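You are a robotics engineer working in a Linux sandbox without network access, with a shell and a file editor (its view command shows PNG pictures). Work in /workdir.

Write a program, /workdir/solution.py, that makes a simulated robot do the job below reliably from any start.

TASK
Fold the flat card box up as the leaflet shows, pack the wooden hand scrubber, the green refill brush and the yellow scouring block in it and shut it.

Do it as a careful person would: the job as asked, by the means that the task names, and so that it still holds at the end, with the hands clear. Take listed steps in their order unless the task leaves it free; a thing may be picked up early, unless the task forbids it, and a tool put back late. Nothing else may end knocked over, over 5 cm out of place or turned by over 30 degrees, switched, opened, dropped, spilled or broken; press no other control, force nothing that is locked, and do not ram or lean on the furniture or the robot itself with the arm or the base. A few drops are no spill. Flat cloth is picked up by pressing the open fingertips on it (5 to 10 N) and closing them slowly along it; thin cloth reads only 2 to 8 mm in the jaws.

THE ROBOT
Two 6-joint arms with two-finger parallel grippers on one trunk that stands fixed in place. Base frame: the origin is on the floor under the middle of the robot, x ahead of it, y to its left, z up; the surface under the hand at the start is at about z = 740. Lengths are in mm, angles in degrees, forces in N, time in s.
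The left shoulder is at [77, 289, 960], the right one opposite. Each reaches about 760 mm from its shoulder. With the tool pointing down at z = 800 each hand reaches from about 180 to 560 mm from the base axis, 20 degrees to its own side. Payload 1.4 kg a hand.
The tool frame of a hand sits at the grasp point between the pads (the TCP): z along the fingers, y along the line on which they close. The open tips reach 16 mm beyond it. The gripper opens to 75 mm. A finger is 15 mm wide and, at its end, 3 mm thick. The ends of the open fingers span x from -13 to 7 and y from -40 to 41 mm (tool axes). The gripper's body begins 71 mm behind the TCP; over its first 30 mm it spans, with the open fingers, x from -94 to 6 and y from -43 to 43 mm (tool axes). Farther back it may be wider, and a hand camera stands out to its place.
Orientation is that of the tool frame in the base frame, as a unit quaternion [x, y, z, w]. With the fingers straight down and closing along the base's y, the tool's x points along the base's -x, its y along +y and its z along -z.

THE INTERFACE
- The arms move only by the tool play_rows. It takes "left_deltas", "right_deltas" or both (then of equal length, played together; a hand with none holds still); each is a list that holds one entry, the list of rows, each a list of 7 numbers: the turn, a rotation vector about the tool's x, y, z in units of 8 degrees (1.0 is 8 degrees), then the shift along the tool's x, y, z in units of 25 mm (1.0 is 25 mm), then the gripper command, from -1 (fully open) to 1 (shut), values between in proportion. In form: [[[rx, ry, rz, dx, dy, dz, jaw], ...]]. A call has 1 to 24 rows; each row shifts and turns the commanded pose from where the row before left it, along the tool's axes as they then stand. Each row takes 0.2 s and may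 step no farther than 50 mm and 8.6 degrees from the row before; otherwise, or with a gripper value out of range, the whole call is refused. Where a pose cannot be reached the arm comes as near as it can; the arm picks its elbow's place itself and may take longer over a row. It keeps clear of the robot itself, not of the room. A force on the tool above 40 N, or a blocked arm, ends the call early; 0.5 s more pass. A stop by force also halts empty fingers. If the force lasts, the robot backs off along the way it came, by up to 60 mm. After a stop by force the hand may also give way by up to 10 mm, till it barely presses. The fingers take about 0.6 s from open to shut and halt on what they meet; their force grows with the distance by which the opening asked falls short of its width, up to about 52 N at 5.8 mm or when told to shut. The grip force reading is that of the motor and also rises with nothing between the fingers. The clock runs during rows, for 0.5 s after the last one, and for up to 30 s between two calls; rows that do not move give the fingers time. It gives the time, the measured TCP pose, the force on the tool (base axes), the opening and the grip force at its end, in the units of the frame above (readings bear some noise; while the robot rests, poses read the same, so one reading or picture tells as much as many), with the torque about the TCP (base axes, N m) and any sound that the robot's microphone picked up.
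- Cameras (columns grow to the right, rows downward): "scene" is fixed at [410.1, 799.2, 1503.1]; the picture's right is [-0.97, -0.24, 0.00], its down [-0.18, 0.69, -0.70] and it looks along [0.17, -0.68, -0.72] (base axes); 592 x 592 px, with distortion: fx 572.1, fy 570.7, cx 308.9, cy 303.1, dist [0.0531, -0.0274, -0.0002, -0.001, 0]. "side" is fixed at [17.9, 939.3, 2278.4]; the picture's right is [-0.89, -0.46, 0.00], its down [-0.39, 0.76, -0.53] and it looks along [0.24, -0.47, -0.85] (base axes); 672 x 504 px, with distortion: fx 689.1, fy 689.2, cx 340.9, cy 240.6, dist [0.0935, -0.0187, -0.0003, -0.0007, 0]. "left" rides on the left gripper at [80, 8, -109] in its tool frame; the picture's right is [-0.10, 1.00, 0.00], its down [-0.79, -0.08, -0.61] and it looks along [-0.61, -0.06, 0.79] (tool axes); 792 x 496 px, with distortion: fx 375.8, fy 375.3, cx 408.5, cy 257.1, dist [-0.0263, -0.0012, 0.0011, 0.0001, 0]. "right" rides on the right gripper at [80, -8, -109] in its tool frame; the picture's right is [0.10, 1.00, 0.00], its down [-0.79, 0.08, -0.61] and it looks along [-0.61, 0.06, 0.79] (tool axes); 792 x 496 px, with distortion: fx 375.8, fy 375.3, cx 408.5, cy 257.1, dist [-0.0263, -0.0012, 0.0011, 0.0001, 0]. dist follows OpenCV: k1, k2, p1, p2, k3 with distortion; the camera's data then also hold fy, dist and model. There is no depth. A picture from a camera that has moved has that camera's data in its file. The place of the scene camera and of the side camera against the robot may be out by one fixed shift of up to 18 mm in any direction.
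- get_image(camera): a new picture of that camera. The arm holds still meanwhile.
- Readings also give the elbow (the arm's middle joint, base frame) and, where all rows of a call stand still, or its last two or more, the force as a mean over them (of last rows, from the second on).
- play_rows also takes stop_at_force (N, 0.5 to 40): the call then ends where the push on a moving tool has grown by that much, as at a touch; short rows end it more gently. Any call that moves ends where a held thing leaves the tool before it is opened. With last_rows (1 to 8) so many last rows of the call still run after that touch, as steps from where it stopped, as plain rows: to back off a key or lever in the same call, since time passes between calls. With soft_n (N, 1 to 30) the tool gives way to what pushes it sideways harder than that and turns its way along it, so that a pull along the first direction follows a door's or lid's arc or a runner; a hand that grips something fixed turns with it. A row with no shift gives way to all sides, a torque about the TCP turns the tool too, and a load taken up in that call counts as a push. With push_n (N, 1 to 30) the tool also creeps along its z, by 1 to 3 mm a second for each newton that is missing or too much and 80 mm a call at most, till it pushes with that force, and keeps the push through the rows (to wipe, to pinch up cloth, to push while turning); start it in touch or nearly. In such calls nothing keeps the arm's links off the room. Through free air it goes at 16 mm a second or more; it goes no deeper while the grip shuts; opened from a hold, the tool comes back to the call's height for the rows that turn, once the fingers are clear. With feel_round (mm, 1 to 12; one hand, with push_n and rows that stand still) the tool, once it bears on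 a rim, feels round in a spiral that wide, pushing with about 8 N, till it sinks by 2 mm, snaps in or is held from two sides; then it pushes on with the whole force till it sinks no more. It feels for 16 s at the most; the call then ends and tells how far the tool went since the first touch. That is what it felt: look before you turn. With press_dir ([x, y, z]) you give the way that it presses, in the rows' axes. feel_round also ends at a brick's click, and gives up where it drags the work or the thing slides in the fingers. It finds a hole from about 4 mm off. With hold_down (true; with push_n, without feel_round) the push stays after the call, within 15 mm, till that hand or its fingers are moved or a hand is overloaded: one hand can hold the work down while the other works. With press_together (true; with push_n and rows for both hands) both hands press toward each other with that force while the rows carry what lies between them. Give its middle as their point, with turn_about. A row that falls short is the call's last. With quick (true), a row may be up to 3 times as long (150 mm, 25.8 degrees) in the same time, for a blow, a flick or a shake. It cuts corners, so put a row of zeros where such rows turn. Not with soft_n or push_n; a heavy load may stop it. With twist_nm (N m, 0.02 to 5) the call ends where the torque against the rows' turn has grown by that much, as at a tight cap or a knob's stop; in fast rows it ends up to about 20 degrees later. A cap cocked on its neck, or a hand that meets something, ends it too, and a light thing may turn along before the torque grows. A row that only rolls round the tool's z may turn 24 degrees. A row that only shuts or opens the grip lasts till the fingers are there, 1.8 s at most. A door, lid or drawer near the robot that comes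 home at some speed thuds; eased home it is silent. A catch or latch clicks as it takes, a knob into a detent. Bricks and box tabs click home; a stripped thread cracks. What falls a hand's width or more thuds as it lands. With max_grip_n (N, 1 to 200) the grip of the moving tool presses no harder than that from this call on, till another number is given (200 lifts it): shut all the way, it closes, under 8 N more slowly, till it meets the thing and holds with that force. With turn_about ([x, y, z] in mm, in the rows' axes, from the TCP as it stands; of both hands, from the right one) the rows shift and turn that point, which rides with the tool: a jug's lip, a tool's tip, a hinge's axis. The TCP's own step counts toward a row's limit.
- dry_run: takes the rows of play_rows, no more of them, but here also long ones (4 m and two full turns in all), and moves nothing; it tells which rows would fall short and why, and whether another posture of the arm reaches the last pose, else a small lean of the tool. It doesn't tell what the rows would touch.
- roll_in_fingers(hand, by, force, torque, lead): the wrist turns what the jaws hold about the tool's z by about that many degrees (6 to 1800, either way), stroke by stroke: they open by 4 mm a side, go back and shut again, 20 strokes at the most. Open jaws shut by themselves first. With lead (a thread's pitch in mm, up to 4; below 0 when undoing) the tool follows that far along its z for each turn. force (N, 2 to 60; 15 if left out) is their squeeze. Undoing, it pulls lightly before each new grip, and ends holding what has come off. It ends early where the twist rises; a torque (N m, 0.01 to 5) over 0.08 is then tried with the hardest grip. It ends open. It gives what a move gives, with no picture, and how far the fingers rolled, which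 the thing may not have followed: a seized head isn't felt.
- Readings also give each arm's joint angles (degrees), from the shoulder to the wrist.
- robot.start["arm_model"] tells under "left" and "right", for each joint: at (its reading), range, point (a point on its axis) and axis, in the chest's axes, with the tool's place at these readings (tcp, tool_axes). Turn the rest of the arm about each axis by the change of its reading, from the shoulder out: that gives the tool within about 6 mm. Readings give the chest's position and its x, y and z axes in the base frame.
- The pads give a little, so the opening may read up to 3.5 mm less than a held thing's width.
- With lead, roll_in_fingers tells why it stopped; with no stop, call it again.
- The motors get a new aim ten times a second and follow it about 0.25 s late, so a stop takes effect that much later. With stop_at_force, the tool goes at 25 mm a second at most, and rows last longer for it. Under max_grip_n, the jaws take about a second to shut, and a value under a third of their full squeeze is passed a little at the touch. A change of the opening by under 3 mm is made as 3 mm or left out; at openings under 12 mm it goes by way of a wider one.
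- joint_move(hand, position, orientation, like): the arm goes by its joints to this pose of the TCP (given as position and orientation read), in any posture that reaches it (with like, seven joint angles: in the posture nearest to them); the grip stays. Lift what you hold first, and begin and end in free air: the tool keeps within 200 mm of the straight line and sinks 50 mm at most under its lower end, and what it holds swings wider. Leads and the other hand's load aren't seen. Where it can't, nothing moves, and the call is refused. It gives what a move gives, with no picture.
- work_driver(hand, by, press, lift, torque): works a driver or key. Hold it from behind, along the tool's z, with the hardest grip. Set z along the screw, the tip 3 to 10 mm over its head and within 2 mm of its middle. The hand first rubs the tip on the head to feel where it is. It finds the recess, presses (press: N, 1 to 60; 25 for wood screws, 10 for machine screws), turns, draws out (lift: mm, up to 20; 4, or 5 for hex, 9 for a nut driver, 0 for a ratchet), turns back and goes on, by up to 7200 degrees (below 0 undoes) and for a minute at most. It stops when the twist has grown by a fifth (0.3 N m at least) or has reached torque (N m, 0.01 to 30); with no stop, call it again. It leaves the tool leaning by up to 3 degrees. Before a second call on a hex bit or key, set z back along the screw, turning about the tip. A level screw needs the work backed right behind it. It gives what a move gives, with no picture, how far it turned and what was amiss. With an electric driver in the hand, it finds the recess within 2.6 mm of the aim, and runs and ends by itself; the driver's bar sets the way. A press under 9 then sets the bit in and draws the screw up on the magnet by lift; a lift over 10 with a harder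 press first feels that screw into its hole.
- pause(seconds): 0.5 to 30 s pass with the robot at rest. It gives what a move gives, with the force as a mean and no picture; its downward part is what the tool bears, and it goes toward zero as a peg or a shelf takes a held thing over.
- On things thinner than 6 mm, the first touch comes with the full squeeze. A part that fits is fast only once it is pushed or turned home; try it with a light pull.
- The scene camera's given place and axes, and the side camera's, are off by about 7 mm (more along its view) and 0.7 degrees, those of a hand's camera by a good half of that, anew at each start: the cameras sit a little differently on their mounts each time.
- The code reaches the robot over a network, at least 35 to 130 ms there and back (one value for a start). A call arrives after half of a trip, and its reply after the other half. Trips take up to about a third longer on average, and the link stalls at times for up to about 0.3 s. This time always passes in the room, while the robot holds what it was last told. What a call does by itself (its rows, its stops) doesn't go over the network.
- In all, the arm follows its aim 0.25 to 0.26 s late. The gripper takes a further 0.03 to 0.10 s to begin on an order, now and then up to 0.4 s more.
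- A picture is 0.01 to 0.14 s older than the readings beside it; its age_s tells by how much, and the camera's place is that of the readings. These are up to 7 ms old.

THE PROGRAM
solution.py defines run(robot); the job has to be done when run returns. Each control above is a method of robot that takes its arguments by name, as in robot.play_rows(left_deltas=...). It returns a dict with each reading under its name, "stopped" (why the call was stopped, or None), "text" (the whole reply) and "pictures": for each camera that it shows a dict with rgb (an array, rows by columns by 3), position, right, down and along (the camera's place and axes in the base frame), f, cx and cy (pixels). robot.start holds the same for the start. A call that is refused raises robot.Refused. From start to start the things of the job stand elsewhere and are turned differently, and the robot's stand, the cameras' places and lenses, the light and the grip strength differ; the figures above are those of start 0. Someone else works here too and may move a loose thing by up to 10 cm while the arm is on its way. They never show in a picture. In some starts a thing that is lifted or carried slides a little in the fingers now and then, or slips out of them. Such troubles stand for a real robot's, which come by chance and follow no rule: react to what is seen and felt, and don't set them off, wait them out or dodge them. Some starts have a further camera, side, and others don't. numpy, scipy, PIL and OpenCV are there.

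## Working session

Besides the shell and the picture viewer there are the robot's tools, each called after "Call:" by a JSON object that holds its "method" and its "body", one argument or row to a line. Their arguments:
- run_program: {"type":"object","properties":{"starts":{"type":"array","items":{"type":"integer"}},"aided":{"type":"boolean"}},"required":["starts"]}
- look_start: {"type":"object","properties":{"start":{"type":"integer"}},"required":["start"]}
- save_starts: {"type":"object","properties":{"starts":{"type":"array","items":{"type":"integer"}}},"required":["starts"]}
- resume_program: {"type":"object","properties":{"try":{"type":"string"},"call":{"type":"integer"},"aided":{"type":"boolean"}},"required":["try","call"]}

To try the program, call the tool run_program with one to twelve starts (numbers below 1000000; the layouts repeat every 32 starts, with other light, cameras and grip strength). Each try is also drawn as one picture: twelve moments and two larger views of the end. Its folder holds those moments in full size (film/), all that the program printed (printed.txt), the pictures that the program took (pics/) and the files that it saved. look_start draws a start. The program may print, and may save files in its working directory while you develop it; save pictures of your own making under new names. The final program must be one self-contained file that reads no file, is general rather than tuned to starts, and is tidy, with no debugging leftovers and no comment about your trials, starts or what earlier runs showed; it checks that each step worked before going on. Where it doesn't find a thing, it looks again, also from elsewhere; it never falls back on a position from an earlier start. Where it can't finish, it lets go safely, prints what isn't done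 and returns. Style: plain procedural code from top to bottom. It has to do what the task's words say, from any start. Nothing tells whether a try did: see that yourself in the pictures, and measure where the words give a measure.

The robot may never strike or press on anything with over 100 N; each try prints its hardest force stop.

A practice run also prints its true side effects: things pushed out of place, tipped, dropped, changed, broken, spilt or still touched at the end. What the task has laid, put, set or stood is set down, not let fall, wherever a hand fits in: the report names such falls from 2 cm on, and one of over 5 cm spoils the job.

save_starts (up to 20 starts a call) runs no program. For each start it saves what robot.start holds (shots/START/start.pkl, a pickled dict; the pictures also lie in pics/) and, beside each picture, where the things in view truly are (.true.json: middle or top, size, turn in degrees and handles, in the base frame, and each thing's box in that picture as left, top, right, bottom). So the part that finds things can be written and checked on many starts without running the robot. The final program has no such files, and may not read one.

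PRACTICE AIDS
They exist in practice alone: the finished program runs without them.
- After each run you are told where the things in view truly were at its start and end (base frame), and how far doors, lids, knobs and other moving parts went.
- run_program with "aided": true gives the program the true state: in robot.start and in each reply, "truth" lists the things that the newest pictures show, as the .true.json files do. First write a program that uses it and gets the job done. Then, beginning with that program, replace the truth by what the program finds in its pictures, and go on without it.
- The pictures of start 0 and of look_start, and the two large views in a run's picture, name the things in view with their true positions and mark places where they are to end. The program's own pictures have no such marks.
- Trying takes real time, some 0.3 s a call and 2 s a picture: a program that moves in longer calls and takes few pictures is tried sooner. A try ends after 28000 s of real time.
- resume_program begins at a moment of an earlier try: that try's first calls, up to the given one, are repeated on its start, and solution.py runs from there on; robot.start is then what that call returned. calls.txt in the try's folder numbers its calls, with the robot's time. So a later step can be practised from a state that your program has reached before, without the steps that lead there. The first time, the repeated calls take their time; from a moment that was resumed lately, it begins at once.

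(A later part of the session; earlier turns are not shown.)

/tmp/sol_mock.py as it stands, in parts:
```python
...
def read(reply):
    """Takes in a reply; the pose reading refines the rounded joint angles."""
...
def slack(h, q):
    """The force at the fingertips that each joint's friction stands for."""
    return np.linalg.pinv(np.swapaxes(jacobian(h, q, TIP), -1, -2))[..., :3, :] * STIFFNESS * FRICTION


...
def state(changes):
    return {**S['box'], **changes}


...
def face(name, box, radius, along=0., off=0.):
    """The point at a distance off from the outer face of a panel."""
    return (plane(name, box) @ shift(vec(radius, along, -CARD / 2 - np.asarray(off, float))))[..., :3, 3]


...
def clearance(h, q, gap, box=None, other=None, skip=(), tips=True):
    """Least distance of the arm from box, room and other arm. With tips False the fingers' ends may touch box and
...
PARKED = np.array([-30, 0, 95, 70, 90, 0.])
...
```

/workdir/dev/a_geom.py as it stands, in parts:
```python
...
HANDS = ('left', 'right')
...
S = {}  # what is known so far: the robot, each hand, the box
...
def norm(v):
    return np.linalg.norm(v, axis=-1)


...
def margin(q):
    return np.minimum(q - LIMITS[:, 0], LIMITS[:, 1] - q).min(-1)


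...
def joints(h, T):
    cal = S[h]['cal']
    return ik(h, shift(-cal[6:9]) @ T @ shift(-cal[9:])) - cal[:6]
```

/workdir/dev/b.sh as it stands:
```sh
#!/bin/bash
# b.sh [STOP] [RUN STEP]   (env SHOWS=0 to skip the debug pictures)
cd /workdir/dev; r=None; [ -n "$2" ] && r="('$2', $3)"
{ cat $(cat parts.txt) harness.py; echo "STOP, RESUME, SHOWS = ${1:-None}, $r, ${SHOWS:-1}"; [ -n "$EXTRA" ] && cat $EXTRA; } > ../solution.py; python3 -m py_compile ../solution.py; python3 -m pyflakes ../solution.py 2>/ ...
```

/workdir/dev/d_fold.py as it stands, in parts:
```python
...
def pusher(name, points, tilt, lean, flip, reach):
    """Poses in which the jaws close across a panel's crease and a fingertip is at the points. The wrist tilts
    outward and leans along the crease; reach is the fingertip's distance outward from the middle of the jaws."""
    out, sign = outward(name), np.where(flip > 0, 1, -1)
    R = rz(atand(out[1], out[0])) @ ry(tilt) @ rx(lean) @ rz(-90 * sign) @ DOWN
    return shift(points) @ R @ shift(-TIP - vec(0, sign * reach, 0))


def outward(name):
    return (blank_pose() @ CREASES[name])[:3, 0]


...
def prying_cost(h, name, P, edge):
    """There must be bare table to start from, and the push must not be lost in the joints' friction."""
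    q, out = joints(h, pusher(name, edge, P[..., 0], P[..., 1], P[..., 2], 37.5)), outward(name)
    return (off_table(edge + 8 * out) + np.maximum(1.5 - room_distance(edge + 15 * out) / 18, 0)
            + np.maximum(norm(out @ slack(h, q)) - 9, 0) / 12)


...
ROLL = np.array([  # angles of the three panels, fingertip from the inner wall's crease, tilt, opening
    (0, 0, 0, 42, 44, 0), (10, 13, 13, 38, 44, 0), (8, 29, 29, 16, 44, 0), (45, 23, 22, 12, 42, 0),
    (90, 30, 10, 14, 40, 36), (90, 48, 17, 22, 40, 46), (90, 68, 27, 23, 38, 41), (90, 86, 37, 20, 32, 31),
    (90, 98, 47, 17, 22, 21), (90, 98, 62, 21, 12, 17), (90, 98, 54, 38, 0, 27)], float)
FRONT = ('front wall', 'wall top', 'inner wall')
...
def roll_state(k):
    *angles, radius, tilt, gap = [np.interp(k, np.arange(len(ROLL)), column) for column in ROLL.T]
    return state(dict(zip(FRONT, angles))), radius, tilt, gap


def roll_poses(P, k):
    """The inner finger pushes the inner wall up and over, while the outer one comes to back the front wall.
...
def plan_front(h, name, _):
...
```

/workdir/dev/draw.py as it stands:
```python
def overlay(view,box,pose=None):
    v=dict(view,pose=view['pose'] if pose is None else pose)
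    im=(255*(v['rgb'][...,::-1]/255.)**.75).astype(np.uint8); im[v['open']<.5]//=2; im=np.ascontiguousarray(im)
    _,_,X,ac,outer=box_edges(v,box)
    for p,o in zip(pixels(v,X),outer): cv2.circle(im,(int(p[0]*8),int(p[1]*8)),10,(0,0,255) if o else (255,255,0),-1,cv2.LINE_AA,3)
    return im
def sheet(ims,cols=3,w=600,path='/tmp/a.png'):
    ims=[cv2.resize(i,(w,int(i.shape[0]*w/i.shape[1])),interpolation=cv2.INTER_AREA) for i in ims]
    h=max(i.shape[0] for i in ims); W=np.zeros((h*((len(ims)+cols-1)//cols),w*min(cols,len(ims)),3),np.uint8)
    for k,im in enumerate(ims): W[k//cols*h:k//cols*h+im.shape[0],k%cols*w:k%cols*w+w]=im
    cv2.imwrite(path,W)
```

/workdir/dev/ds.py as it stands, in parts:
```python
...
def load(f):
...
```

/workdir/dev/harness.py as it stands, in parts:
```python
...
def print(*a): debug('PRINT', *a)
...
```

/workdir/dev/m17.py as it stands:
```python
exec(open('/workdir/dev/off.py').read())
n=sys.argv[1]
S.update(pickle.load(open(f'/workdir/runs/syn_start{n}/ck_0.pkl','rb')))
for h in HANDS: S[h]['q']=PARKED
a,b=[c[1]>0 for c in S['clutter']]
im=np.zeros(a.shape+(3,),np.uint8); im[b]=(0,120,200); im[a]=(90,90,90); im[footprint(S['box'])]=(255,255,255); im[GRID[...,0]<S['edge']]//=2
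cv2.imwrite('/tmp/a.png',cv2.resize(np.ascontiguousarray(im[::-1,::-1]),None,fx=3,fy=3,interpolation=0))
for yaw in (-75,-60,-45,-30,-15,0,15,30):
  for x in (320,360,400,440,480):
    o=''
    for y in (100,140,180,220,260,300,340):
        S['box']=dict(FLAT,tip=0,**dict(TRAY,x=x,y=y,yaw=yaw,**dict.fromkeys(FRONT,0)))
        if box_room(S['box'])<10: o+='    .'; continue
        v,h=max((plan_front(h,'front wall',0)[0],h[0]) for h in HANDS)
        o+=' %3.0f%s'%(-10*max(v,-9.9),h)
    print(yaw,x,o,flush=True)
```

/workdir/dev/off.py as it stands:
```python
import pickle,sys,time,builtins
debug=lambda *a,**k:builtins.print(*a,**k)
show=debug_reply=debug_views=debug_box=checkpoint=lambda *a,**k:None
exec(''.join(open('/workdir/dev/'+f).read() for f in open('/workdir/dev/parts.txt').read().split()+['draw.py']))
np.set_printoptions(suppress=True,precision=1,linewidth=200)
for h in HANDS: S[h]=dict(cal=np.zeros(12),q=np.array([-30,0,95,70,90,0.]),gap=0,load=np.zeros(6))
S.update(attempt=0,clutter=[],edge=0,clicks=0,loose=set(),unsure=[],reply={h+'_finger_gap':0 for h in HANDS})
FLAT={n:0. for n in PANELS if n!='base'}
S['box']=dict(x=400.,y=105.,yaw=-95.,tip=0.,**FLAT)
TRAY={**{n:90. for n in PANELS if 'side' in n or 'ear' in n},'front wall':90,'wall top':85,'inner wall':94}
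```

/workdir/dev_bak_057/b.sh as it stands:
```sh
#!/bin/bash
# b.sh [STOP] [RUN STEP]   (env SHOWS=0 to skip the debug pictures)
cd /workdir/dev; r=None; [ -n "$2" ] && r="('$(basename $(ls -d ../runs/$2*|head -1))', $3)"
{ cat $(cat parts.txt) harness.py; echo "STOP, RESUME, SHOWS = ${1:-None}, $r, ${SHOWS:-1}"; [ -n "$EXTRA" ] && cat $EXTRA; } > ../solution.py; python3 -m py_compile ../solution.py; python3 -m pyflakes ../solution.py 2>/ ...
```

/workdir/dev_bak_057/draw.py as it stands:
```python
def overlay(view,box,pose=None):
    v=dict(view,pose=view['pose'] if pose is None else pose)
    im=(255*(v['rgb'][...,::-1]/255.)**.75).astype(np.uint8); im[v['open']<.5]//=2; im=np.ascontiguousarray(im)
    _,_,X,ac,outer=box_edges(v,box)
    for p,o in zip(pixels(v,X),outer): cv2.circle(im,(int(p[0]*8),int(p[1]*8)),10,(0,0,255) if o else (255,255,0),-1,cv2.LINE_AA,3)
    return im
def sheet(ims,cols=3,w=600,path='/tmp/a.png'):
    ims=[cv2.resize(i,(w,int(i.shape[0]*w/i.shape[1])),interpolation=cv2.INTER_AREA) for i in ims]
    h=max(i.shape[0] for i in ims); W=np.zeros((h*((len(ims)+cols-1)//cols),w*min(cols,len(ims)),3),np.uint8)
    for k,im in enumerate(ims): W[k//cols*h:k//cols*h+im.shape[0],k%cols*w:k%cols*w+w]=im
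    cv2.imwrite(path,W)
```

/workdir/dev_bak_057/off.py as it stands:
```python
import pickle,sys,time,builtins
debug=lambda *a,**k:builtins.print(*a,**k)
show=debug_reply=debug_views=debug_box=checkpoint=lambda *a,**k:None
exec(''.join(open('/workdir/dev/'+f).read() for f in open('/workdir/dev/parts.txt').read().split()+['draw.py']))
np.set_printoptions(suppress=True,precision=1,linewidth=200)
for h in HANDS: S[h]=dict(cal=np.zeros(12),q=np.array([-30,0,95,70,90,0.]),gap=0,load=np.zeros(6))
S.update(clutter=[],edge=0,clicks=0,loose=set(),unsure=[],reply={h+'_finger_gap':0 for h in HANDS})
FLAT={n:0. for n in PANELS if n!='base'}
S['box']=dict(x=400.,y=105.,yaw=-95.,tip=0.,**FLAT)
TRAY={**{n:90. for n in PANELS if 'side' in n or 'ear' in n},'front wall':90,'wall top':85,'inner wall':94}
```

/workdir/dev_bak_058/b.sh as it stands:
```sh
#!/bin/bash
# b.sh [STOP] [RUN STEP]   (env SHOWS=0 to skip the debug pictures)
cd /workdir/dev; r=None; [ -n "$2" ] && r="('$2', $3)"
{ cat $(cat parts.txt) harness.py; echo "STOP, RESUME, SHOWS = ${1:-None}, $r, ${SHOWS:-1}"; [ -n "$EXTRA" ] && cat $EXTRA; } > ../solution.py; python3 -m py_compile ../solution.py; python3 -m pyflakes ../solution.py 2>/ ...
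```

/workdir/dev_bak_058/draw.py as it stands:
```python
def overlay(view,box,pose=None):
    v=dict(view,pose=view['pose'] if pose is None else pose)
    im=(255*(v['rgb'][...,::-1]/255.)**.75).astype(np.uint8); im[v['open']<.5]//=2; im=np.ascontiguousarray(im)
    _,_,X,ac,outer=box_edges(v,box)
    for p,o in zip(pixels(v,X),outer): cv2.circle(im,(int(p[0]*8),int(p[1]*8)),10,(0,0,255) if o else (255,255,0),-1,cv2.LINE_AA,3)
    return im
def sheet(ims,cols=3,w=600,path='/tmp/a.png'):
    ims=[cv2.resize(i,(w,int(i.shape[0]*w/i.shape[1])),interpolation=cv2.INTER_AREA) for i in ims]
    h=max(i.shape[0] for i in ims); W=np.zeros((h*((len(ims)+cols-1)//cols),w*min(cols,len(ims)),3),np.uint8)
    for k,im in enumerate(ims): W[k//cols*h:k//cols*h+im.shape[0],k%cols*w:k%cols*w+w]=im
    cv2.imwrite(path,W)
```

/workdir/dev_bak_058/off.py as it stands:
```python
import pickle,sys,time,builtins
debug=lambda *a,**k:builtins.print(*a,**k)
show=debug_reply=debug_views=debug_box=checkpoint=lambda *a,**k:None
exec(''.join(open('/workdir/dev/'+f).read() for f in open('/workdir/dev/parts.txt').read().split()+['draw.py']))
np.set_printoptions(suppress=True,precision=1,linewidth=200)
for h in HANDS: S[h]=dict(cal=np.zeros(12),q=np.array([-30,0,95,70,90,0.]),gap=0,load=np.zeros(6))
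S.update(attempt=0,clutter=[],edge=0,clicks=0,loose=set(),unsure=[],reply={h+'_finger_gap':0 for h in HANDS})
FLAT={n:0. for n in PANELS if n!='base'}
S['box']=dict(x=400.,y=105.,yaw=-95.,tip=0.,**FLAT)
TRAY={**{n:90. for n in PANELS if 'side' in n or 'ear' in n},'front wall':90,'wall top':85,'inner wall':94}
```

View /tmp/a.png

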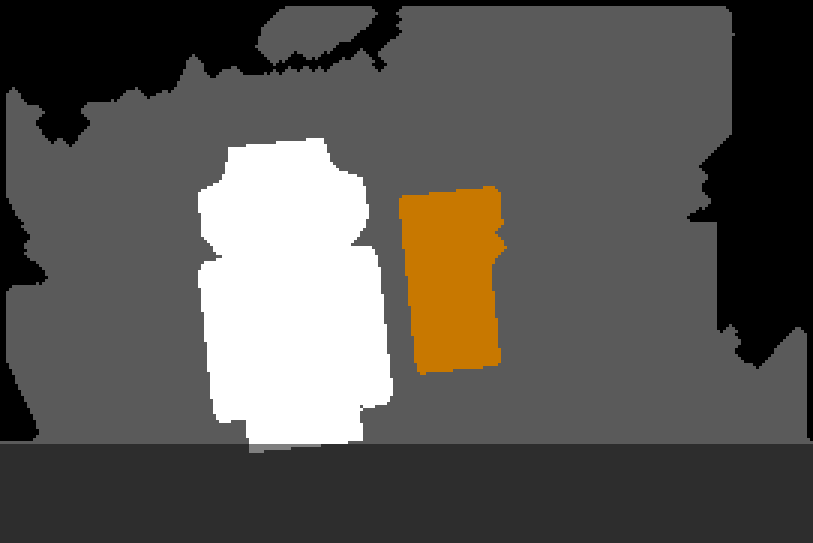

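```bash
cd /workdir/dev; cat > m17b.py <<'EOF'
exec(open('/workdir/dev/off.py').read())
S.update(pickle.load(open(f'/workdir/runs/syn_start17/ck_0.pkl','rb')))
for h in HANDS: S[h]['q']=PARKED
name='front wall'
_ph=plan_hold
for x,y,yaw in ((400,300,0),(440,300,0),(480,300,0),(480,320,0),(360,260,0),(330,240,-10),(320,260,15),(500,320,-15),(480,240,-75),(500,260,-90),(520,260,-90)):
  S['box']=dict(FLAT,tip=0,**dict(TRAY,x=x,y=y,yaw=yaw,**dict.fromkeys(FRONT,0)))
  for h in HANDS:
    held=[0]
    def plan_hold(*a,**k):
        r=_ph(*a,**k); held[0]=r[1]; return r
    v,_,P,spot=plan_front(h,name,0)
    k = np.array([0, 0, 2, 3, 5, 7, 10]); flat = state(dict.fromkeys(FRONT, np.zeros(1)))
    edge = face(name, flat, 110.7, P[3])
    T=np.concatenate([pusher(name, edge, P[0], P[1], P[2], 37.5), roll_poses(P, k[1:])], -3)
    q=joints(h,T)
    print(x,y,yaw,h,'%.1f'%v,'held %.1f'%held[0],P,'margin',margin(q),'clear',clearance(h,q,np.array([75, *ROLL[k[1:], 5]]),roll_state(k)[0],None,FRONT,False),'pry',prying_cost(h,name,P[None],edge), 'slack %.1f'%norm(outward(name)@slack(h,q[0])))
    print('      ',q[0],q[1],q[-1])
EOF
python3 m17b.py
```

```text
400 300 0 left -3.7 held -3.6 [ 8.1  9.  -0.4 -1.1] margin [54.5 10.  16.5 20.1 32.2 42.5 61.1] clear [35.2  9.8 38.1 62.5 48.7 32.6 16.3] pry [0.] slack 4.4
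       [ 26.4  40.8 101.1  33.5 101.2  25.3] [ 40.9  71.2  55.8  78.  128.4  46.1] [ 10.   31.4 112.8  26.9  91.6   9.9]
400 300 0 right -10.6 held 0.0 [ 15.3  12.    0.1 -18. ] margin [ -1.5   0.6   2.8   3.6   5.5   4.3 -58.6] clear [26.6 18.2 41.7 66.3 36.4 20.9 25.4] pry [0.] slack 9.2
       [  59.3   53.6   82.3   24.9   92.7 -119.5] [  51.8   47.3  117.3  -27.8   75.1 -117.4] [  65.9   85.6  -33.6  123.1  100.9 -114.5]
440 300 0 left -3.7 held -3.6 [  8.   12.   -1.  -11.6] margin [55.5 10.  17.7 21.8 34.5 44.5 62.2] clear [34.3  9.6 37.7 60.2 44.4 29.3 14.2] pry [0.] slack 4.4
       [ 25.2  43.2  96.7  32.5 102.2  23.5] [ 39.5  74.4  48.7  78.  131.1  42.6] [  9.5  34.1 108.3  25.8  92.    9.3]
440 300 0 right -13.1 held 0.0 [ 16.  12.   0. -18.] margin [ -5.3  -2.8  -0.4   0.4   2.5   1.1 -75.1] clear [26.4  7.6 35.7 66.7 36.4 20.9 25.3] pry [0.1] slack 9.8
       [  55.2   57.6   74.5   28.    91.  -123.3] [  47.4   50.2  109.6  -22.1   72.1 -120.8] [  62.5   85.7  -50.1  138.8  100.6 -118. ]
480 300 0 left -2.3 held 0.0 [  8.   12.   -0.1 -18. ] margin [ 50.9 -11.3  11.8  17.3  30.8  40.7  57.7] clear [31.8  8.3 37.4 53.4 42.8 27.   9.9] pry [0.] slack 4.6
       [ 23.3  48.7  86.1  37.1 102.   21.6] [ 37.1  91.3  13.7  94.2 131.9  39.6] [ 8.7 39.9 98.  30.3 91.8  8.6]
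480 300 0 right -19.0 held 0.0 [ 16.  12.   0. -18.] margin [ -8.7  -5.8  -3.3  -2.5  -0.3  -1.9 -93.8] clear [25.5  4.2 31.5 62.4 36.4 20.9 25.1] pry [0.2] slack 11.3
       [  51.5   63.3   63.    33.8   89.7 -126.7] [  43.6   53.8  100.7  -15.8   69.6 -123.8] [  59.2   85.8  -68.8  156.7  100.3 -121.3]
480 320 0 left -4.3 held -4.0 [  8.   12.   -0.4 -18. ] margin [52.9  9.  17.9 22.3 35.  43.9 58.2] clear [32.6 15.1 40.9 57.  42.8 27.   9.9] pry [0.] slack 4.1
       [ 20.9  47.2  89.1  35.1 101.6  19.2] [ 35.2  78.3  40.2  79.  132.4  37.2] [ 6.  39.4 98.9 29.8 91.2  5.9]
480 320 0 right -21.9 held 0.0 [ 16.  12.   0. -18.] margin [  -7.5   -4.3   -2.1   -1.3    0.7   -0.9 -111.2] clear [26.4  6.7 40.8 59.5 36.4 20.9 24.9] pry [0.4] slack 14.0
       [  52.9   67.9   53.8   38.4   90.2 -125.5] [  45.4   55.8   96.2  -13.8   70.8 -122.3] [  60.1   85.9  -86.2  174.2  100.4 -120.4]
360 260 0 left -4.0 held -3.8 [  7.9  12.   -0.6 -16.8] margin [60.  10.  16.  19.4 31.6 43.5 46.8] clear [17.8 11.4 17.8 17.8 17.8 17.8 10.6] pry [0.] slack 5.4
       [ 36.7  34.8 112.1  28.  103.5  35.3] [ 50.3  68.   62.9  78.  126.5  55.1] [ 19.5  22.1 128.2  18.3  94.   19.2]
360 260 0 right -2.9 held 0.0 [  8.1  12.    0.1 -10.6] margin [-0.1  0.7  3.2  4.2  6.4  5.3 -1.7] clear [25.2  1.2 16.1 36.5 36.4 20.9  2.4] pry [0.] slack 8.6
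       [  61.8   48.8   91.3   27.1   96.8 -118.1] [  51.9   42.2  131.1  -36.7   75.2 -117.3] [  67.4   80.5   23.3   71.6  101.1 -113.1]
330 240 -10 left -4.9 held -3.8 [ 8.9 -0.8 -1.  18. ] margin [44.8  0.3  6.7  9.9 20.9 31.5 52.2] clear [22.8  5.  11.  16.1 25.4 26.3  7.5] pry [0.] slack 4.8
       [39.1 42.8 99.  43.2 97.4 29.5] [ 52.8  74.2  51.9  87.7 120.   52.4] [ 22.4  32.4 112.6  35.8  89.8  12.4]
330 240 -10 right -3.8 held 0.0 [ 9.3 -2.7  0.9  0. ] margin [  9.4   8.   10.1  11.1  12.9  12.4 -12.6] clear [ 8.5 -5.3  1.7  6.2 15.2 17.9 16.4] pry [0.] slack 8.8
       [  61.2   44.7   94.7   32.6   84.4 -108.6] [  53.5   36.5  138.8  -35.2   69.4 -110. ] [  65.3   83.4   12.4   84.9   87.4 -104.7]
320 260 15 left -2.1 held 0.0 [  7.9  12.   -0.4 -17.5] margin [55.6 -4.8  3.8  8.2 20.6 33.9 41.7] clear [16.9  3.1 35.6 30.3 16.8 11.8 -4.3] pry [0.] slack 6.8
       [ 35.8  35.8 110.1  32.4 104.2  49.8] [ 46.   77.   45.2  92.8 120.7  66.1] [ 21.3  18.7 133.3  18.2  97.1  35.7]
320 260 15 right -4.1 held 0.0 [  6.  12.   0. -18.] margin [-15.9 -16.5 -12.3 -10.4  -6.7  -8.   -8.4] clear [23.1 19.3 36.7 33.4 19.9 15.4  2.4] pry [0.] slack 6.8
       [  61.    46.8   95.6   25.    94.5 -133.9] [  46.    42.5  127.3  -26.7   61.6 -134.5] [  69.2   63.5   57.5   52.    99.7 -126.4]
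500 320 -15 left -5.7 held -5.7 [ 8.1  0.1 -0.3 -0.2] margin [36.3 10.2 16.4 18.7 28.3 33.7 33.8] clear [32.6 11.5 37.6 53.1 43.3 27.   8.9] pry [0.] slack 1.9
       [20.2 56.2 72.8 51.7 98.   5.3] [ 35.3  77.3  43.4  77.8 130.7  27.1] [ 6.4 54.9 70.8 54.2 90.  -8.6]
500 320 -15 right -27.4 held 0.0 [ 16.  12.   0. -18.] margin [  10.9   12.7   13.7   14.1   15.   -17.  -143. ] clear [26.4 18.1 41.7 58.6 36.4 23.1 14.1] pry [1.] slack 21.4
       [  57.3   72.3   44.9   44.1   96.7 -107.1] [  53.5   54.8   99.5  -19.5   86.8 -105.3] [  60.8   86.1 -118.   208.9  101.6 -104.5]
480 240 -75 left -3.5 held 0.0 [  8.  -12.   -0.4  18. ] margin [54.6 41.8 43.  46.  49.5 56.3 35.7] clear [ 26.8 -11.8  21.6  52.3  36.4  20.9   2.4] pry [0.] slack 4.8
       [ 35.9  36.9 114.2  33.4 103.7 -37.7] [ 55.5  37.1 133.2   7.1 135.2 -15.7] [ 24.2  48.3  87.   52.3  99.3 -50.2]
480 240 -75 right -9.7 held 0.0 [ 10.1 -11.   -1.   18. ] margin [-12.1 -10.5  -7.4  -6.1  -3.3  -4.8 -45.8] clear [ 28.5 -18.   12.6  39.4  37.   21.4  25.7] pry [0.] slack 9.0
       [ 55.9  57.   74.8  33.4  88.2 130.1] [ 66.8  48.5 112.1 -19.6 114.7 128.5] [ 48.2  85.3 -20.8 109.4  80.8 123.7]
500 260 -90 left -6.8 held 0.0 [  8.  -12.   -0.1   0. ] margin [44.7 11.9 16.7 22.7 34.1 41.9 44.6] clear [ 24.4 -28.5   6.1  41.7  36.4  20.9   2.4] pry [0.] slack 6.4
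       [ 24.6  28.4 130.3  19.1 104.2 -64.8] [ 40.2  32.7 163.1 -44.5 126.7 -54.6] [ 17.9  42.6  97.8  43.4 101.4 -71.7]
500 260 -90 right -14.2 held 0.0 [ 10.6 -12.   -0.5  18. ] margin [-31.1 -29.9 -25.9 -24.  -20.  -21.7 -59.4] clear [ 27.7 -28.5   6.1  41.7  36.4  20.9  25.3] pry [0.] slack 9.0
       [ 60.6  68.7  51.6  44.   93.1 149.1] [ 72.6  60.7  82.4   7.2 125.9 147.9] [ 50.6  85.6 -34.4 119.4  82.4 141.3]
520 260 -90 left -3.3 held 0.0 [ 7.9 -9.5 -0.6 18. ] margin [50.3 15.9 21.1 27.3 39.1 47.1 41.3] clear [ 27.9 -11.   15.6  59.   37.8  22.2   3.4] pry [0.] slack 6.7
       [ 24.9  30.7 124.7  21.4 101.9 -64.8] [ 39.3  32.3 159.1 -42.4 124.1 -56.6] [ 18.5  46.1  90.3  46.7  99.  -71.3]
520 260 -90 right -12.5 held 0.0 [ 15.2 -12.   -0.9  18. ] margin [-29.4 -27.5 -23.7 -22.  -18.3 -20.1 -72.5] clear [26.6 -9.8 25.6 56.  36.4 20.9 25.2] pry [0.] slack 9.0
       [ 60.1  68.8  51.7  41.4  96.8 147.4] [ 70.3  61.7  80.4   6.7 124.7 145.5] [ 49.2  85.7 -47.5 132.6  82.2 139.8]
```

```bash
cd /workdir/dev; sed -e 's/for yaw in (-75,-60,-45,-30,-15,0,15,30)/for yaw in (-120,-105,-90,-75,-60)/; s/for x in (320,360,400,440,480)/for x in (500,520,540,560,580)/; s/(100,140,180,220,260,300,340)/(200,220,240,270,300)/' m17.py > m17c.py; python3 m17c.py 17
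```

```text
-120 500     .    .    .    .    .
-120 520     .    .    .    .    .
-120 540     .    .    .    .    .
-120 560     .    .    .    .    .
-120 580     .    .    .    .    .
-105 500     .    .    .    .  42l
-105 520     .    .    .    .  31l
-105 540     .    .    .  30l  33l
-105 560     .    .    .    .    .
-105 580     .    .    .    .    .
-90 500     .    .  68l  68l  71l
-90 520     .  28l  31l  35l  40l
-90 540   41l  49l  22l  31l  36l
-90 560     .    .    .    .    .
-90 580     .    .    .    .    .
-75 500   34l  35l  36l  38l  42l
-75 520   28l  29l  32l  39l  39l
-75 540     .  31l  35l  36l  46l
-75 560     .    .    .    .    .
-75 580     .    .    .    .    .
-60 500     .    .  33l  38l  46l
-60 520     .    .    .  42l  49l
-60 540     .    .    .  49l  53l
-60 560     .    .    .  52l    .
-60 580     .    .    .    .    .
```

```bash
cd /workdir/dev; ./b.sh; tail -1 ../solution.py; free -m
```

```text
STOP, RESUME, SHOWS = None, None, 1
               total        used        free      shared  buff/cache   available
Mem:            3984         364        3346          13         501        3620
Swap:              0           0           0
```

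Call:
{"method": "run_program", "body": {
  "starts": [23,32,41,35,37,40,10,16,25,28,6,18],
  "aided": true
}}

```text
start 23: the program ran to its end; ended at 1143 s after 644 calls; force stops 0; side effects: none; picture: runs/061_start23/film.png
truly, at the start (base frame, mm): flat card box middle [474.0, 178.0, 741.0], turned -13.0 degrees; wooden hand scrubber middle [616.0, -153.0, 754.0], turned 120.0 degrees; flat card box inside top [475.0, 179.0, 743.0], turned -13.0 degrees; green refill brush middle [539.0, -187.0, 754.0], turned -64.0 degrees; yellow scouring block middle [464.0, -227.0, 754.0], turned 113.0 degrees; flat card box left front ear middle [331.0, 106.0, 741.0], turned to -0.0 degrees (shut 90.0, open 0.0); flat card box left side middle [355.0, 206.0, 741.0], turned to 0.0 degrees (shut 90.0, open 0.0); flat card box inner wall middle [437.0, 19.0, 741.0], turned to 0.0 degrees (shut 90.0, open 0.0); flat card box wall top middle [444.0, 48.0, 741.0], turned to -0.0 degrees (shut 90.0, open 0.0); flat card box front wall middle [451.0, 77.0, 741.0], turned to -0.0 degrees (shut 90.0, open 0.0); grey order tray middle [540.0, -190.0, 746.0], turned 116.0 degrees; flat card box left back ear middle [378.0, 306.0, 741.0], turned to 0.0 degrees (shut 90.0, open 0.0); flat card box right front ear middle [571.0, 49.0, 741.0], turned to -0.0 degrees (shut 90.0, open 0.0); flat card box back wall middle [498.0, 278.0, 741.0], turned to -0.0 degrees (shut 90.0, open 0.0); flat card box right side middle [594.0, 149.0, 741.0], turned to 0.0 degrees (shut 90.0, open 0.0)
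truly, at the end (base frame, mm): flat card box middle [641.0, 125.0, 838.0], turned -135.0 degrees; wooden hand scrubber middle [616.0, -153.0, 754.0], turned 120.0 degrees; flat card box inside top [639.0, 125.0, 838.0], turned -135.0 degrees; green refill brush middle [539.0, -187.0, 754.0], turned -64.0 degrees; yellow scouring block middle [464.0, -227.0, 754.0], turned 113.0 degrees; flat card box right lid wing middle [447.0, 134.0, 948.0], turned to 0.2 degrees (shut 90.0, open 0.0); flat card box lid flap middle [360.0, 116.0, 835.0], turned to 0.1 degrees (shut 90.0, open 0.0); flat card box lid middle [452.0, 136.0, 836.0], turned to -0.6 degrees (shut 90.0, open 0.0); flat card box right back ear middle [562.0, 136.0, 905.0], turned to 88.0 degrees (shut 90.0, open 0.0); flat card box back wall middle [548.0, 156.0, 838.0], turned to 41.2 degrees (shut 90.0, open 0.0); grey order tray middle [540.0, -190.0, 746.0], turned 116.0 degrees
truly, parts that move: flat card box left front ear turns from 90 (shut) to 0 (open) degrees: -0 at the start, -28.5 to 155.9 on the way, 89.6 at the end; flat card box left side turns from 90 (shut) to 0 (open) degrees: 0 at the start, 0 to 147.2 on the way, 90.9 at the end; flat card box inner wall turns from 90 (shut) to 0 (open) degrees: 0 at the start, 0 to 103.2 on the way, 96.2 at the end; flat card box wall top turns from 90 (shut) to 0 (open) degrees: -0 at the start, -0 to 98.9 on the way, 83 at the end; flat card box front wall turns from 90 (shut) to 0 (open) degrees: -0 at the start, -0 to 90.7 on the way, 89.5 at the end; flat card box left back ear turns from 90 (shut) to 0 (open) degrees: 0 at the start, -28.4 to 161.7 on the way, 87.5 at the end; flat card box right front ear turns from 90 (shut) to 0 (open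) degrees: -0 at the start, -35.5 to 162.8 on the way, 89.6 at the end; flat card box back wall turns from 90 (shut) to 0 (open) degrees: -0 at the start, -1.1 to 90.5 on the way, 41.2 at the end

start 32: the program ran to its end; ended at 1827 s after 1120 calls; force stops 0; side effects: none; picture: runs/061_start32/film.png
truly, at the start (base frame, mm): flat card box middle [530.0, 149.0, 741.0], turned 33.0 degrees; wooden hand scrubber middle [359.0, -213.0, 754.0], turned -93.0 degrees; flat card box inside top [529.0, 150.0, 743.0], turned 33.0 degrees; green refill brush middle [443.0, -227.0, 754.0], turned 83.0 degrees; yellow scouring block middle [527.0, -235.0, 754.0], turned -100.0 degrees; flat card box left back ear middle [371.0, 168.0, 741.0], turned to 0.0 degrees (shut 90.0, open 0.0); flat card box left side middle [427.0, 82.0, 741.0], turned to 0.0 degrees (shut 90.0, open 0.0); flat card box left lid wing middle [325.0, 259.0, 741.0], turned to 0.0 degrees (shut 90.0, open 0.0); grey order tray middle [443.0, -224.0, 746.0], turned -97.0 degrees; flat card box left front ear middle [483.0, -4.0, 741.0], turned to -0.0 degrees (shut 90.0, open 0.0); flat card box back wall middle [474.0, 235.0, 741.0], turned to -0.0 degrees (shut 90.0, open 0.0); flat card box lid middle [420.0, 318.0, 741.0], turned to 0.0 degrees (shut 90.0, open 0.0); flat card box front wall middle [587.0, 62.0, 741.0], turned to -0.0 degrees (shut 90.0, open 0.0); flat card box lid flap middle [369.0, 396.0, 741.0], turned to 0.0 degrees (shut 90.0, open 0.0); flat card box wall top middle [603.0, 37.0, 741.0], turned to -0.0 degrees (shut 90.0, open 0.0); flat card box inner wall middle [619.0, 13.0, 741.0], turned to 0.0 degrees (shut 90.0, open 0.0)
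truly, at the end (base frame, mm): flat card box middle [390.0, 116.0, 741.0], turned -7.0 degrees; wooden hand scrubber middle [426.0, 89.0, 753.0], turned -6.0 degrees; flat card box inside top [391.0, 117.0, 743.0], turned -7.0 degrees; yellow scouring block middle [348.0, 123.0, 753.0], turned -97.0 degrees; flat card box left back ear middle [333.0, 197.0, 768.0], turned to 89.5 degrees (shut 90.0, open 0.0); flat card box back wall middle [400.0, 193.0, 768.0], turned to 87.7 degrees (shut 90.0, open 0.0); grey order tray middle [443.0, -224.0, 746.0], turned -97.0 degrees; flat card box right back ear middle [466.0, 180.0, 768.0], turned to 89.5 degrees (shut 90.0, open 0.0); flat card box left lid wing middle [300.0, 132.0, 771.0], turned to 89.7 degrees (shut 90.0, open 0.0); flat card box lid middle [391.0, 123.0, 791.0], turned to 94.7 degrees (shut 90.0, open 0.0); flat card box left side middle [295.0, 127.0, 768.0], turned to 90.7 degrees (shut 90.0, open 0.0)
truly, parts that move: flat card box left back ear turns from 90 (shut) to 0 (open) degrees: 0 at the start, -35.6 to 164.3 on the way, 89.5 at the end; flat card box left side turns from 90 (shut) to 0 (open) degrees: 0 at the start, 0 to 148.9 on the way, 90.7 at the end; flat card box left lid wing turns from 90 (shut) to 0 (open) degrees: 0 at the start, 0 to 160.5 on the way, 89.7 at the end; flat card box left front ear turns from 90 (shut) to 0 (open) degrees: -0 at the start, -35.7 to 162.7 on the way, 89.6 at the end; flat card box back wall turns from 90 (shut) to 0 (open) degrees: -0 at the start, -1.1 to 90.5 on the way, 87.7 at the end; flat card box lid turns from 90 (shut) to 0 (open) degrees: 0 at the start, -0.7 to 94.7 on the way, 94.7 at the end; flat card box front wall turns from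 90 (shut) to 0 (open) degrees: -0 at the start, -0 to 90.5 on the way, 89.5 at the end; flat card box lid flap turns from 90 (shut) to 0 (open) degrees: 0 at the start, -0.9 to 98.3 on the way, 85.1 at the end

start 41: the program ran to its end; ended at 1902 s after 1091 calls; force stops 0; side effects: none; picture: runs/061_start41/film.png
truly, at the start (base frame, mm): flat card box middle [371.0, 196.0, 741.0], turned -87.0 degrees; wooden hand scrubber middle [485.0, -87.0, 754.0], turned 104.0 degrees; flat card box inside top [372.0, 196.0, 743.0], turned -87.0 degrees; green refill brush middle [400.0, -99.0, 754.0], turned -80.0 degrees; yellow scouring block middle [317.0, -116.0, 754.0], turned 97.0 degrees; flat card box right front ear middle [274.0, 69.0, 741.0], turned to -0.0 degrees (shut 90.0, open 0.0); flat card box front wall middle [267.0, 192.0, 741.0], turned to -0.0 degrees (shut 90.0, open 0.0); grey order tray middle [401.0, -102.0, 746.0], turned 100.0 degrees; flat card box right side middle [376.0, 73.0, 741.0], turned to -0.0 degrees (shut 90.0, open 0.0); flat card box wall top middle [238.0, 190.0, 741.0], turned to -0.0 degrees (shut 90.0, open 0.0); flat card box inner wall middle [208.0, 189.0, 741.0], turned to -0.0 degrees (shut 90.0, open 0.0); flat card box right back ear middle [479.0, 78.0, 741.0], turned to 0.0 degrees (shut 90.0, open 0.0); flat card box back wall middle [474.0, 201.0, 741.0], turned to -0.0 degrees (shut 90.0, open 0.0); flat card box left front ear middle [263.0, 315.0, 741.0], turned to -0.0 degrees (shut 90.0, open 0.0); flat card box left side middle [365.0, 319.0, 741.0], turned to -0.0 degrees (shut 90.0, open 0.0); flat card box left back ear middle [468.0, 324.0, 741.0], turned to 0.0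 degrees (shut 90.0, open 0.0)
truly, at the end (base frame, mm): flat card box middle [387.0, 106.0, 741.0], turned -8.0 degrees; wooden hand scrubber middle [419.0, 80.0, 753.0], turned 172.0 degrees; flat card box inside top [387.0, 108.0, 743.0], turned -8.0 degrees; green refill brush middle [410.0, 132.0, 753.0], turned 18.0 degrees; yellow scouring block middle [346.0, 118.0, 753.0], turned 81.0 degrees; flat card box left back ear middle [331.0, 188.0, 768.0], turned to 89.5 degrees (shut 90.0, open 0.0); flat card box back wall middle [398.0, 183.0, 768.0], turned to 87.8 degrees (shut 90.0, open 0.0); flat card box right back ear middle [464.0, 169.0, 768.0], turned to 89.5 degrees (shut 90.0, open 0.0); flat card box left lid wing middle [296.0, 124.0, 771.0], turned to 90.4 degrees (shut 90.0, open 0.0); flat card box lid middle [388.0, 113.0, 791.0], turned to 94.9 degrees (shut 90.0, open 0.0); flat card box left side middle [291.0, 120.0, 768.0], turned to 90.3 degrees (shut 90.0, open 0.0)
truly, parts that move: flat card box right front ear turns from 90 (shut) to 0 (open) degrees: -0 at the start, -46.7 to 160.6 on the way, 89.6 at the end; flat card box front wall turns from 90 (shut) to 0 (open) degrees: -0 at the start, -0 to 90.5 on the way, 89.6 at the end; flat card box right side turns from 90 (shut) to 0 (open) degrees: -0 at the start, -0 to 151.7 on the way, 89.8 at the end; flat card box wall top turns from 90 (shut) to 0 (open) degrees: -0 at the start, -0 to 98.2 on the way, 80.3 at the end; flat card box inner wall turns from 90 (shut) to 0 (open) degrees: -0 at the start, -0 to 109.4 on the way, 98.8 at the end; flat card box right back ear turns from 90 (shut) to 0 (open) degrees: 0 at the start, -46.7 to 167.8 on the way, 89.5 at the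 end; flat card box back wall turns from 90 (shut) to 0 (open) degrees: -0 at the start, -1.3 to 90.5 on the way, 87.8 at the end; flat card box left front ear turns from 90 (shut) to 0 (open) degrees: -0 at the start, -45.5 to 162.6 on the way, 89.6 at the end

start 35: the program ran to its end; ended at 1003 s after 522 calls; force stops 0; side effects: none; picture: runs/061_start35/film.png
truly, at the start (base frame, mm): flat card box middle [431.0, 230.0, 741.0], turned -43.0 degrees; wooden hand scrubber middle [357.0, -82.0, 754.0], turned -102.0 degrees; flat card box inside top [432.0, 232.0, 743.0], turned -43.0 degrees; green refill brush middle [438.0, -109.0, 754.0], turned 74.0 degrees; yellow scouring block middle [520.0, -130.0, 754.0], turned -109.0 degrees; flat card box left front ear middle [271.0, 239.0, 741.0], turned to -0.0 degrees (shut 90.0, open 0.0); flat card box front wall middle [360.0, 155.0, 741.0], turned to -0.0 degrees (shut 90.0, open 0.0); flat card box left side middle [340.0, 314.0, 741.0], turned to 0.0 degrees (shut 90.0, open 0.0); flat card box wall top middle [340.0, 133.0, 741.0], turned to -0.0 degrees (shut 90.0, open 0.0); flat card box inner wall middle [320.0, 111.0, 741.0], turned to 0.0 degrees (shut 90.0, open 0.0); flat card box left back ear middle [410.0, 389.0, 741.0], turned to 0.0 degrees (shut 90.0, open 0.0); flat card box back wall middle [501.0, 306.0, 741.0], turned to -0.0 degrees (shut 90.0, open 0.0); flat card box right front ear middle [451.0, 71.0, 741.0], turned to -0.0 degrees (shut 90.0, open 0.0); flat card box right side middle [521.0, 146.0, 741.0], turned to 0.0 degrees (shut 90.0, open 0.0); flat card box right back ear middle [591.0, 222.0, 741.0], turned to 0.0 degrees (shut 90.0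, open 0.0); flat card box left lid wing middle [488.0, 457.0, 741.0], turned to 0.0 degrees (shut 90.0, open 0.0)
truly, at the end (base frame, mm): flat card box middle [384.0, 197.0, 742.0], turned -16.0 degrees; wooden hand scrubber middle [357.0, -82.0, 754.0], turned -102.0 degrees; flat card box inside top [385.0, 198.0, 743.0], turned -16.0 degrees; green refill brush middle [438.0, -109.0, 754.0], turned 74.0 degrees; yellow scouring block middle [520.0, -130.0, 754.0], turned -109.0 degrees; flat card box left lid wing middle [333.0, 424.0, 742.0], turned to 0.0 degrees (shut 90.0, open 0.0); flat card box left back ear middle [339.0, 288.0, 770.0], turned to 85.7 degrees (shut 90.0, open 0.0); flat card box lid middle [440.0, 390.0, 741.0], turned to 0.0 degrees (shut 90.0, open 0.0); flat card box lid flap middle [466.0, 480.0, 741.0], turned to 0.0 degrees (shut 90.0, open 0.0); flat card box back wall middle [413.0, 296.0, 741.0], turned to -0.0 degrees (shut 90.0, open 0.0); flat card box left side middle [290.0, 224.0, 768.0], turned to 86.4 degrees (shut 90.0, open 0.0); flat card box right back ear middle [469.0, 249.0, 768.0], turned to 88.9 degrees (shut 90.0, open 0.0); flat card box right lid wing middle [549.0, 362.0, 742.0], turned to 0.0 degrees (shut 90.0, open 0.0); flat card box left front ear middle [297.0, 142.0, 770.0], turned to 84.2 degrees (shut 90.0, open 0.0); flat card box right side middle [477.0, 170.0, 768.0], turned to 90.4 degrees (shut 90.0, open 0.0); tea towel middle [541.0, 682.0, 760.0], its own corners [[654.0, 607.0, 769.0], [654.0, 756.0, 745.0], [440.0, 756.0, 745.0], [432.0, 611.0, 764.0]], 25% lying open
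truly, parts that move: flat card box left front ear turns from 90 (shut) to 0 (open) degrees: -0 at the start, -36 to 157.5 on the way, 84.2 at the end; flat card box front wall turns from 90 (shut) to 0 (open) degrees: -0 at the start, -0.1 to 1.1 on the way, 0 at the end; flat card box left side turns from 90 (shut) to 0 (open) degrees: 0 at the start, 0 to 149 on the way, 86.4 at the end; flat card box wall top turns from 90 (shut) to 0 (open) degrees: -0 at the start, -0 to 0.6 on the way, 0.5 at the end; flat card box inner wall turns from 90 (shut) to 0 (open) degrees: 0 at the start, 0 to 0 on the way, 0 at the end; flat card box left back ear turns from 90 (shut) to 0 (open) degrees: 0 at the start, -35.9 to 157.3 on the way, 85.7 at the end; flat card box back wall turns from 90 (shut) to 0 (open) degrees: -0 at the start, -1.5 to 0.3 on the way, -0 at the end; flat card box right front ear turns from 90 (shut) to 0 (open) degrees: -0 at the start, -49.2 to 161.8 on the way, 88 at the end

start 37: the program ran to its end; ended at 2357 s after 1340 calls; force stops 3, the hardest at 40 N; side effects: order scrubber was dropped, not set down; wooden hand scrubber was let fall 6 cm into its place; picture: runs/061_start37/film.png
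truly, at the start (base frame, mm): flat card box middle [459.0, 169.0, 741.0], turned -70.0 degrees; wooden hand scrubber middle [657.0, -171.0, 754.0], turned 50.0 degrees; flat card box inside top [460.0, 169.0, 743.0], turned -70.0 degrees; green refill brush middle [598.0, -110.0, 754.0], turned -134.0 degrees; yellow scouring block middle [535.0, -53.0, 754.0], turned 43.0 degrees; flat card box inner wall middle [306.0, 114.0, 741.0], turned to -0.0 degrees (shut 90.0, open 0.0); flat card box wall top middle [333.0, 123.0, 741.0], turned to -0.0 degrees (shut 90.0, open 0.0); flat card box front wall middle [362.0, 134.0, 741.0], turned to -0.0 degrees (shut 90.0, open 0.0); flat card box left front ear middle [321.0, 250.0, 741.0], turned to -0.0 degrees (shut 90.0, open 0.0); flat card box right front ear middle [404.0, 18.0, 741.0], turned to -0.0 degrees (shut 90.0, open 0.0); flat card box left side middle [417.0, 284.0, 741.0], turned to 0.0 degrees (shut 90.0, open 0.0); flat card box right side middle [500.0, 53.0, 741.0], turned to -0.0 degrees (shut 90.0, open 0.0); flat card box back wall middle [556.0, 204.0, 741.0], turned to -0.0 degrees (shut 90.0, open 0.0); flat card box left back ear middle [514.0, 319.0, 741.0], turned to 0.0 degrees (shut 90.0, open 0.0); flat card box right back ear middle [597.0, 88.0, 741.0], turned to 0.0 degrees (shut 90.0, open 0.0); grey order tray middle [596.0, -112.0, 746.0], turned 46.0 degrees
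truly, at the end (base frame, mm): flat card box middle [404.0, 126.0, 741.0], turned -3.0 degrees; wooden hand scrubber middle [434.0, 144.0, 753.0], turned -39.0 degrees; flat card box inside top [404.0, 127.0, 743.0], turned -3.0 degrees; green refill brush middle [463.0, 173.0, 753.0], turned -55.0 degrees; yellow scouring block middle [361.0, 129.0, 753.0], turned 87.0 degrees; flat card box lid flap middle [414.0, 323.0, 911.0], turned to 46.2 degrees (shut 90.0, open 0.0); flat card box left lid wing middle [320.0, 276.0, 845.0], turned to 92.9 degrees (shut 90.0, open 0.0); flat card box lid middle [412.0, 286.0, 831.0], turned to 19.5 degrees (shut 90.0, open 0.0); flat card box right lid wing middle [503.0, 267.0, 845.0], turned to 90.4 degrees (shut 90.0, open 0.0); flat card box left back ear middle [340.0, 204.0, 768.0], turned to 86.1 degrees (shut 90.0, open 0.0); flat card box back wall middle [409.0, 224.0, 757.0], turned to 35.3 degrees (shut 90.0, open 0.0); flat card box right back ear middle [475.0, 198.0, 768.0], turned to 85.2 degrees (shut 90.0, open 0.0); flat card box left side middle [307.0, 130.0, 768.0], turned to 90.1 degrees (shut 90.0, open 0.0); flat card box right side middle [500.0, 121.0, 768.0], turned to 89.5 degrees (shut 90.0, open 0.0)
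truly, parts that move: flat card box inner wall turns from 90 (shut) to 0 (open) degrees: -0 at the start, -2 to 104.9 on the way, 97.8 at the end; flat card box wall top turns from 90 (shut) to 0 (open) degrees: -0 at the start, -0.4 to 97.3 on the way, 81.4 at the end; flat card box front wall turns from 90 (shut) to 0 (open) degrees: -0 at the start, -0.3 to 90.6 on the way, 89.5 at the end; flat card box left front ear turns from 90 (shut) to 0 (open) degrees: -0 at the start, -27.9 to 160.9 on the way, 89.6 at the end; flat card box right front ear turns from 90 (shut) to 0 (open) degrees: -0 at the start, -46.2 to 163.2 on the way, 89.6 at the end; flat card box left side turns from 90 (shut) to 0 (open) degrees: 0 at the start, 0 to 146.7 on the way, 90.1 at the end; flat card box right side turns from 90 (shut) to 0 (open) degrees: -0 at the start, -0 to 151.8 on the way, 89.5 at the end; flat card box back wall turns from 90 (shut) to 0 (open) degrees: -0 at the start, -1.1 to 90.5 on the way, 35.3 at the end

start 40: the program ran to its end; ended at 1909 s after 1134 calls; force stops 0; side effects: none; picture: runs/061_start40/film.png
truly, at the start (base frame, mm): flat card box middle [412.0, 329.0, 741.0], turned -138.0 degrees; wooden hand scrubber middle [524.0, -156.0, 754.0], turned 63.0 degrees; flat card box inside top [413.0, 327.0, 743.0], turned -138.0 degrees; green refill brush middle [453.0, -110.0, 754.0], turned -121.0 degrees; yellow scouring block middle [378.0, -69.0, 754.0], turned 56.0 degrees; flat card box right side middle [321.0, 246.0, 741.0], turned to 0.0 degrees (shut 90.0, open 0.0); flat card box right back ear middle [390.0, 170.0, 741.0], turned to 0.0 degrees (shut 90.0, open 0.0); flat card box right front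 ear middle [252.0, 322.0, 741.0], turned to -0.0 degrees (shut 90.0, open 0.0); flat card box back wall middle [481.0, 252.0, 741.0], turned to -0.0 degrees (shut 90.0, open 0.0); flat card box right lid wing middle [466.0, 102.0, 741.0], turned to 0.0 degrees (shut 90.0, open 0.0); flat card box front wall middle [342.0, 405.0, 741.0], turned to -0.0 degrees (shut 90.0, open 0.0); flat card box wall top middle [322.0, 427.0, 741.0], turned to -0.0 degrees (shut 90.0, open 0.0); flat card box lid middle [547.0, 179.0, 741.0], turned to 0.0 degrees (shut 90.0, open 0.0); flat card box inner wall middle [303.0, 449.0, 741.0], turned to 0.0 degrees (shut 90.0, open 0.0); flat card box left side middle [503.0, 411.0, 741.0], turned to 0.0 degrees (shut 90.0, open 0.0); flat card box left back ear middle [572.0, 335.0, 741.0], turned to 0.0 degrees (shut 90.0, open 0.0)
truly, at the end (base frame, mm): flat card box middle [401.0, 111.0, 741.0], turned -9.0 degrees; wooden hand scrubber middle [431.0, 82.0, 753.0], turned -9.0 degrees; flat card box inside top [401.0, 113.0, 743.0], turned -9.0 degrees; green refill brush middle [431.0, 142.0, 753.0], turned -25.0 degrees; yellow scouring block middle [360.0, 123.0, 753.0], turned 81.0 degrees; flat card box left back ear middle [346.0, 194.0, 768.0], turned to 89.5 degrees (shut 90.0, open 0.0); flat card box back wall middle [413.0, 188.0, 768.0], turned to 87.8 degrees (shut 90.0, open 0.0); flat card box left lid wing middle [311.0, 130.0, 771.0], turned to 91.2 degrees (shut 90.0, open 0.0); flat card box right back ear middle [478.0, 173.0, 768.0], turned to 89.5 degrees (shut 90.0, open 0.0); flat card box left side middle [306.0, 126.0, 768.0], turned to 90.3 degrees (shut 90.0, open 0.0); flat card box lid middle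 [402.0, 118.0, 791.0], turned to 94.9 degrees (shut 90.0, open 0.0); tea towel middle [491.0, 732.0, 760.0], its own corners [[604.0, 657.0, 769.0], [604.0, 806.0, 745.0], [390.0, 806.0, 745.0], [382.0, 661.0, 764.0]], 25% lying open; white towel tub middle [493.0, 730.0, 765.0], turned -90.0 degrees
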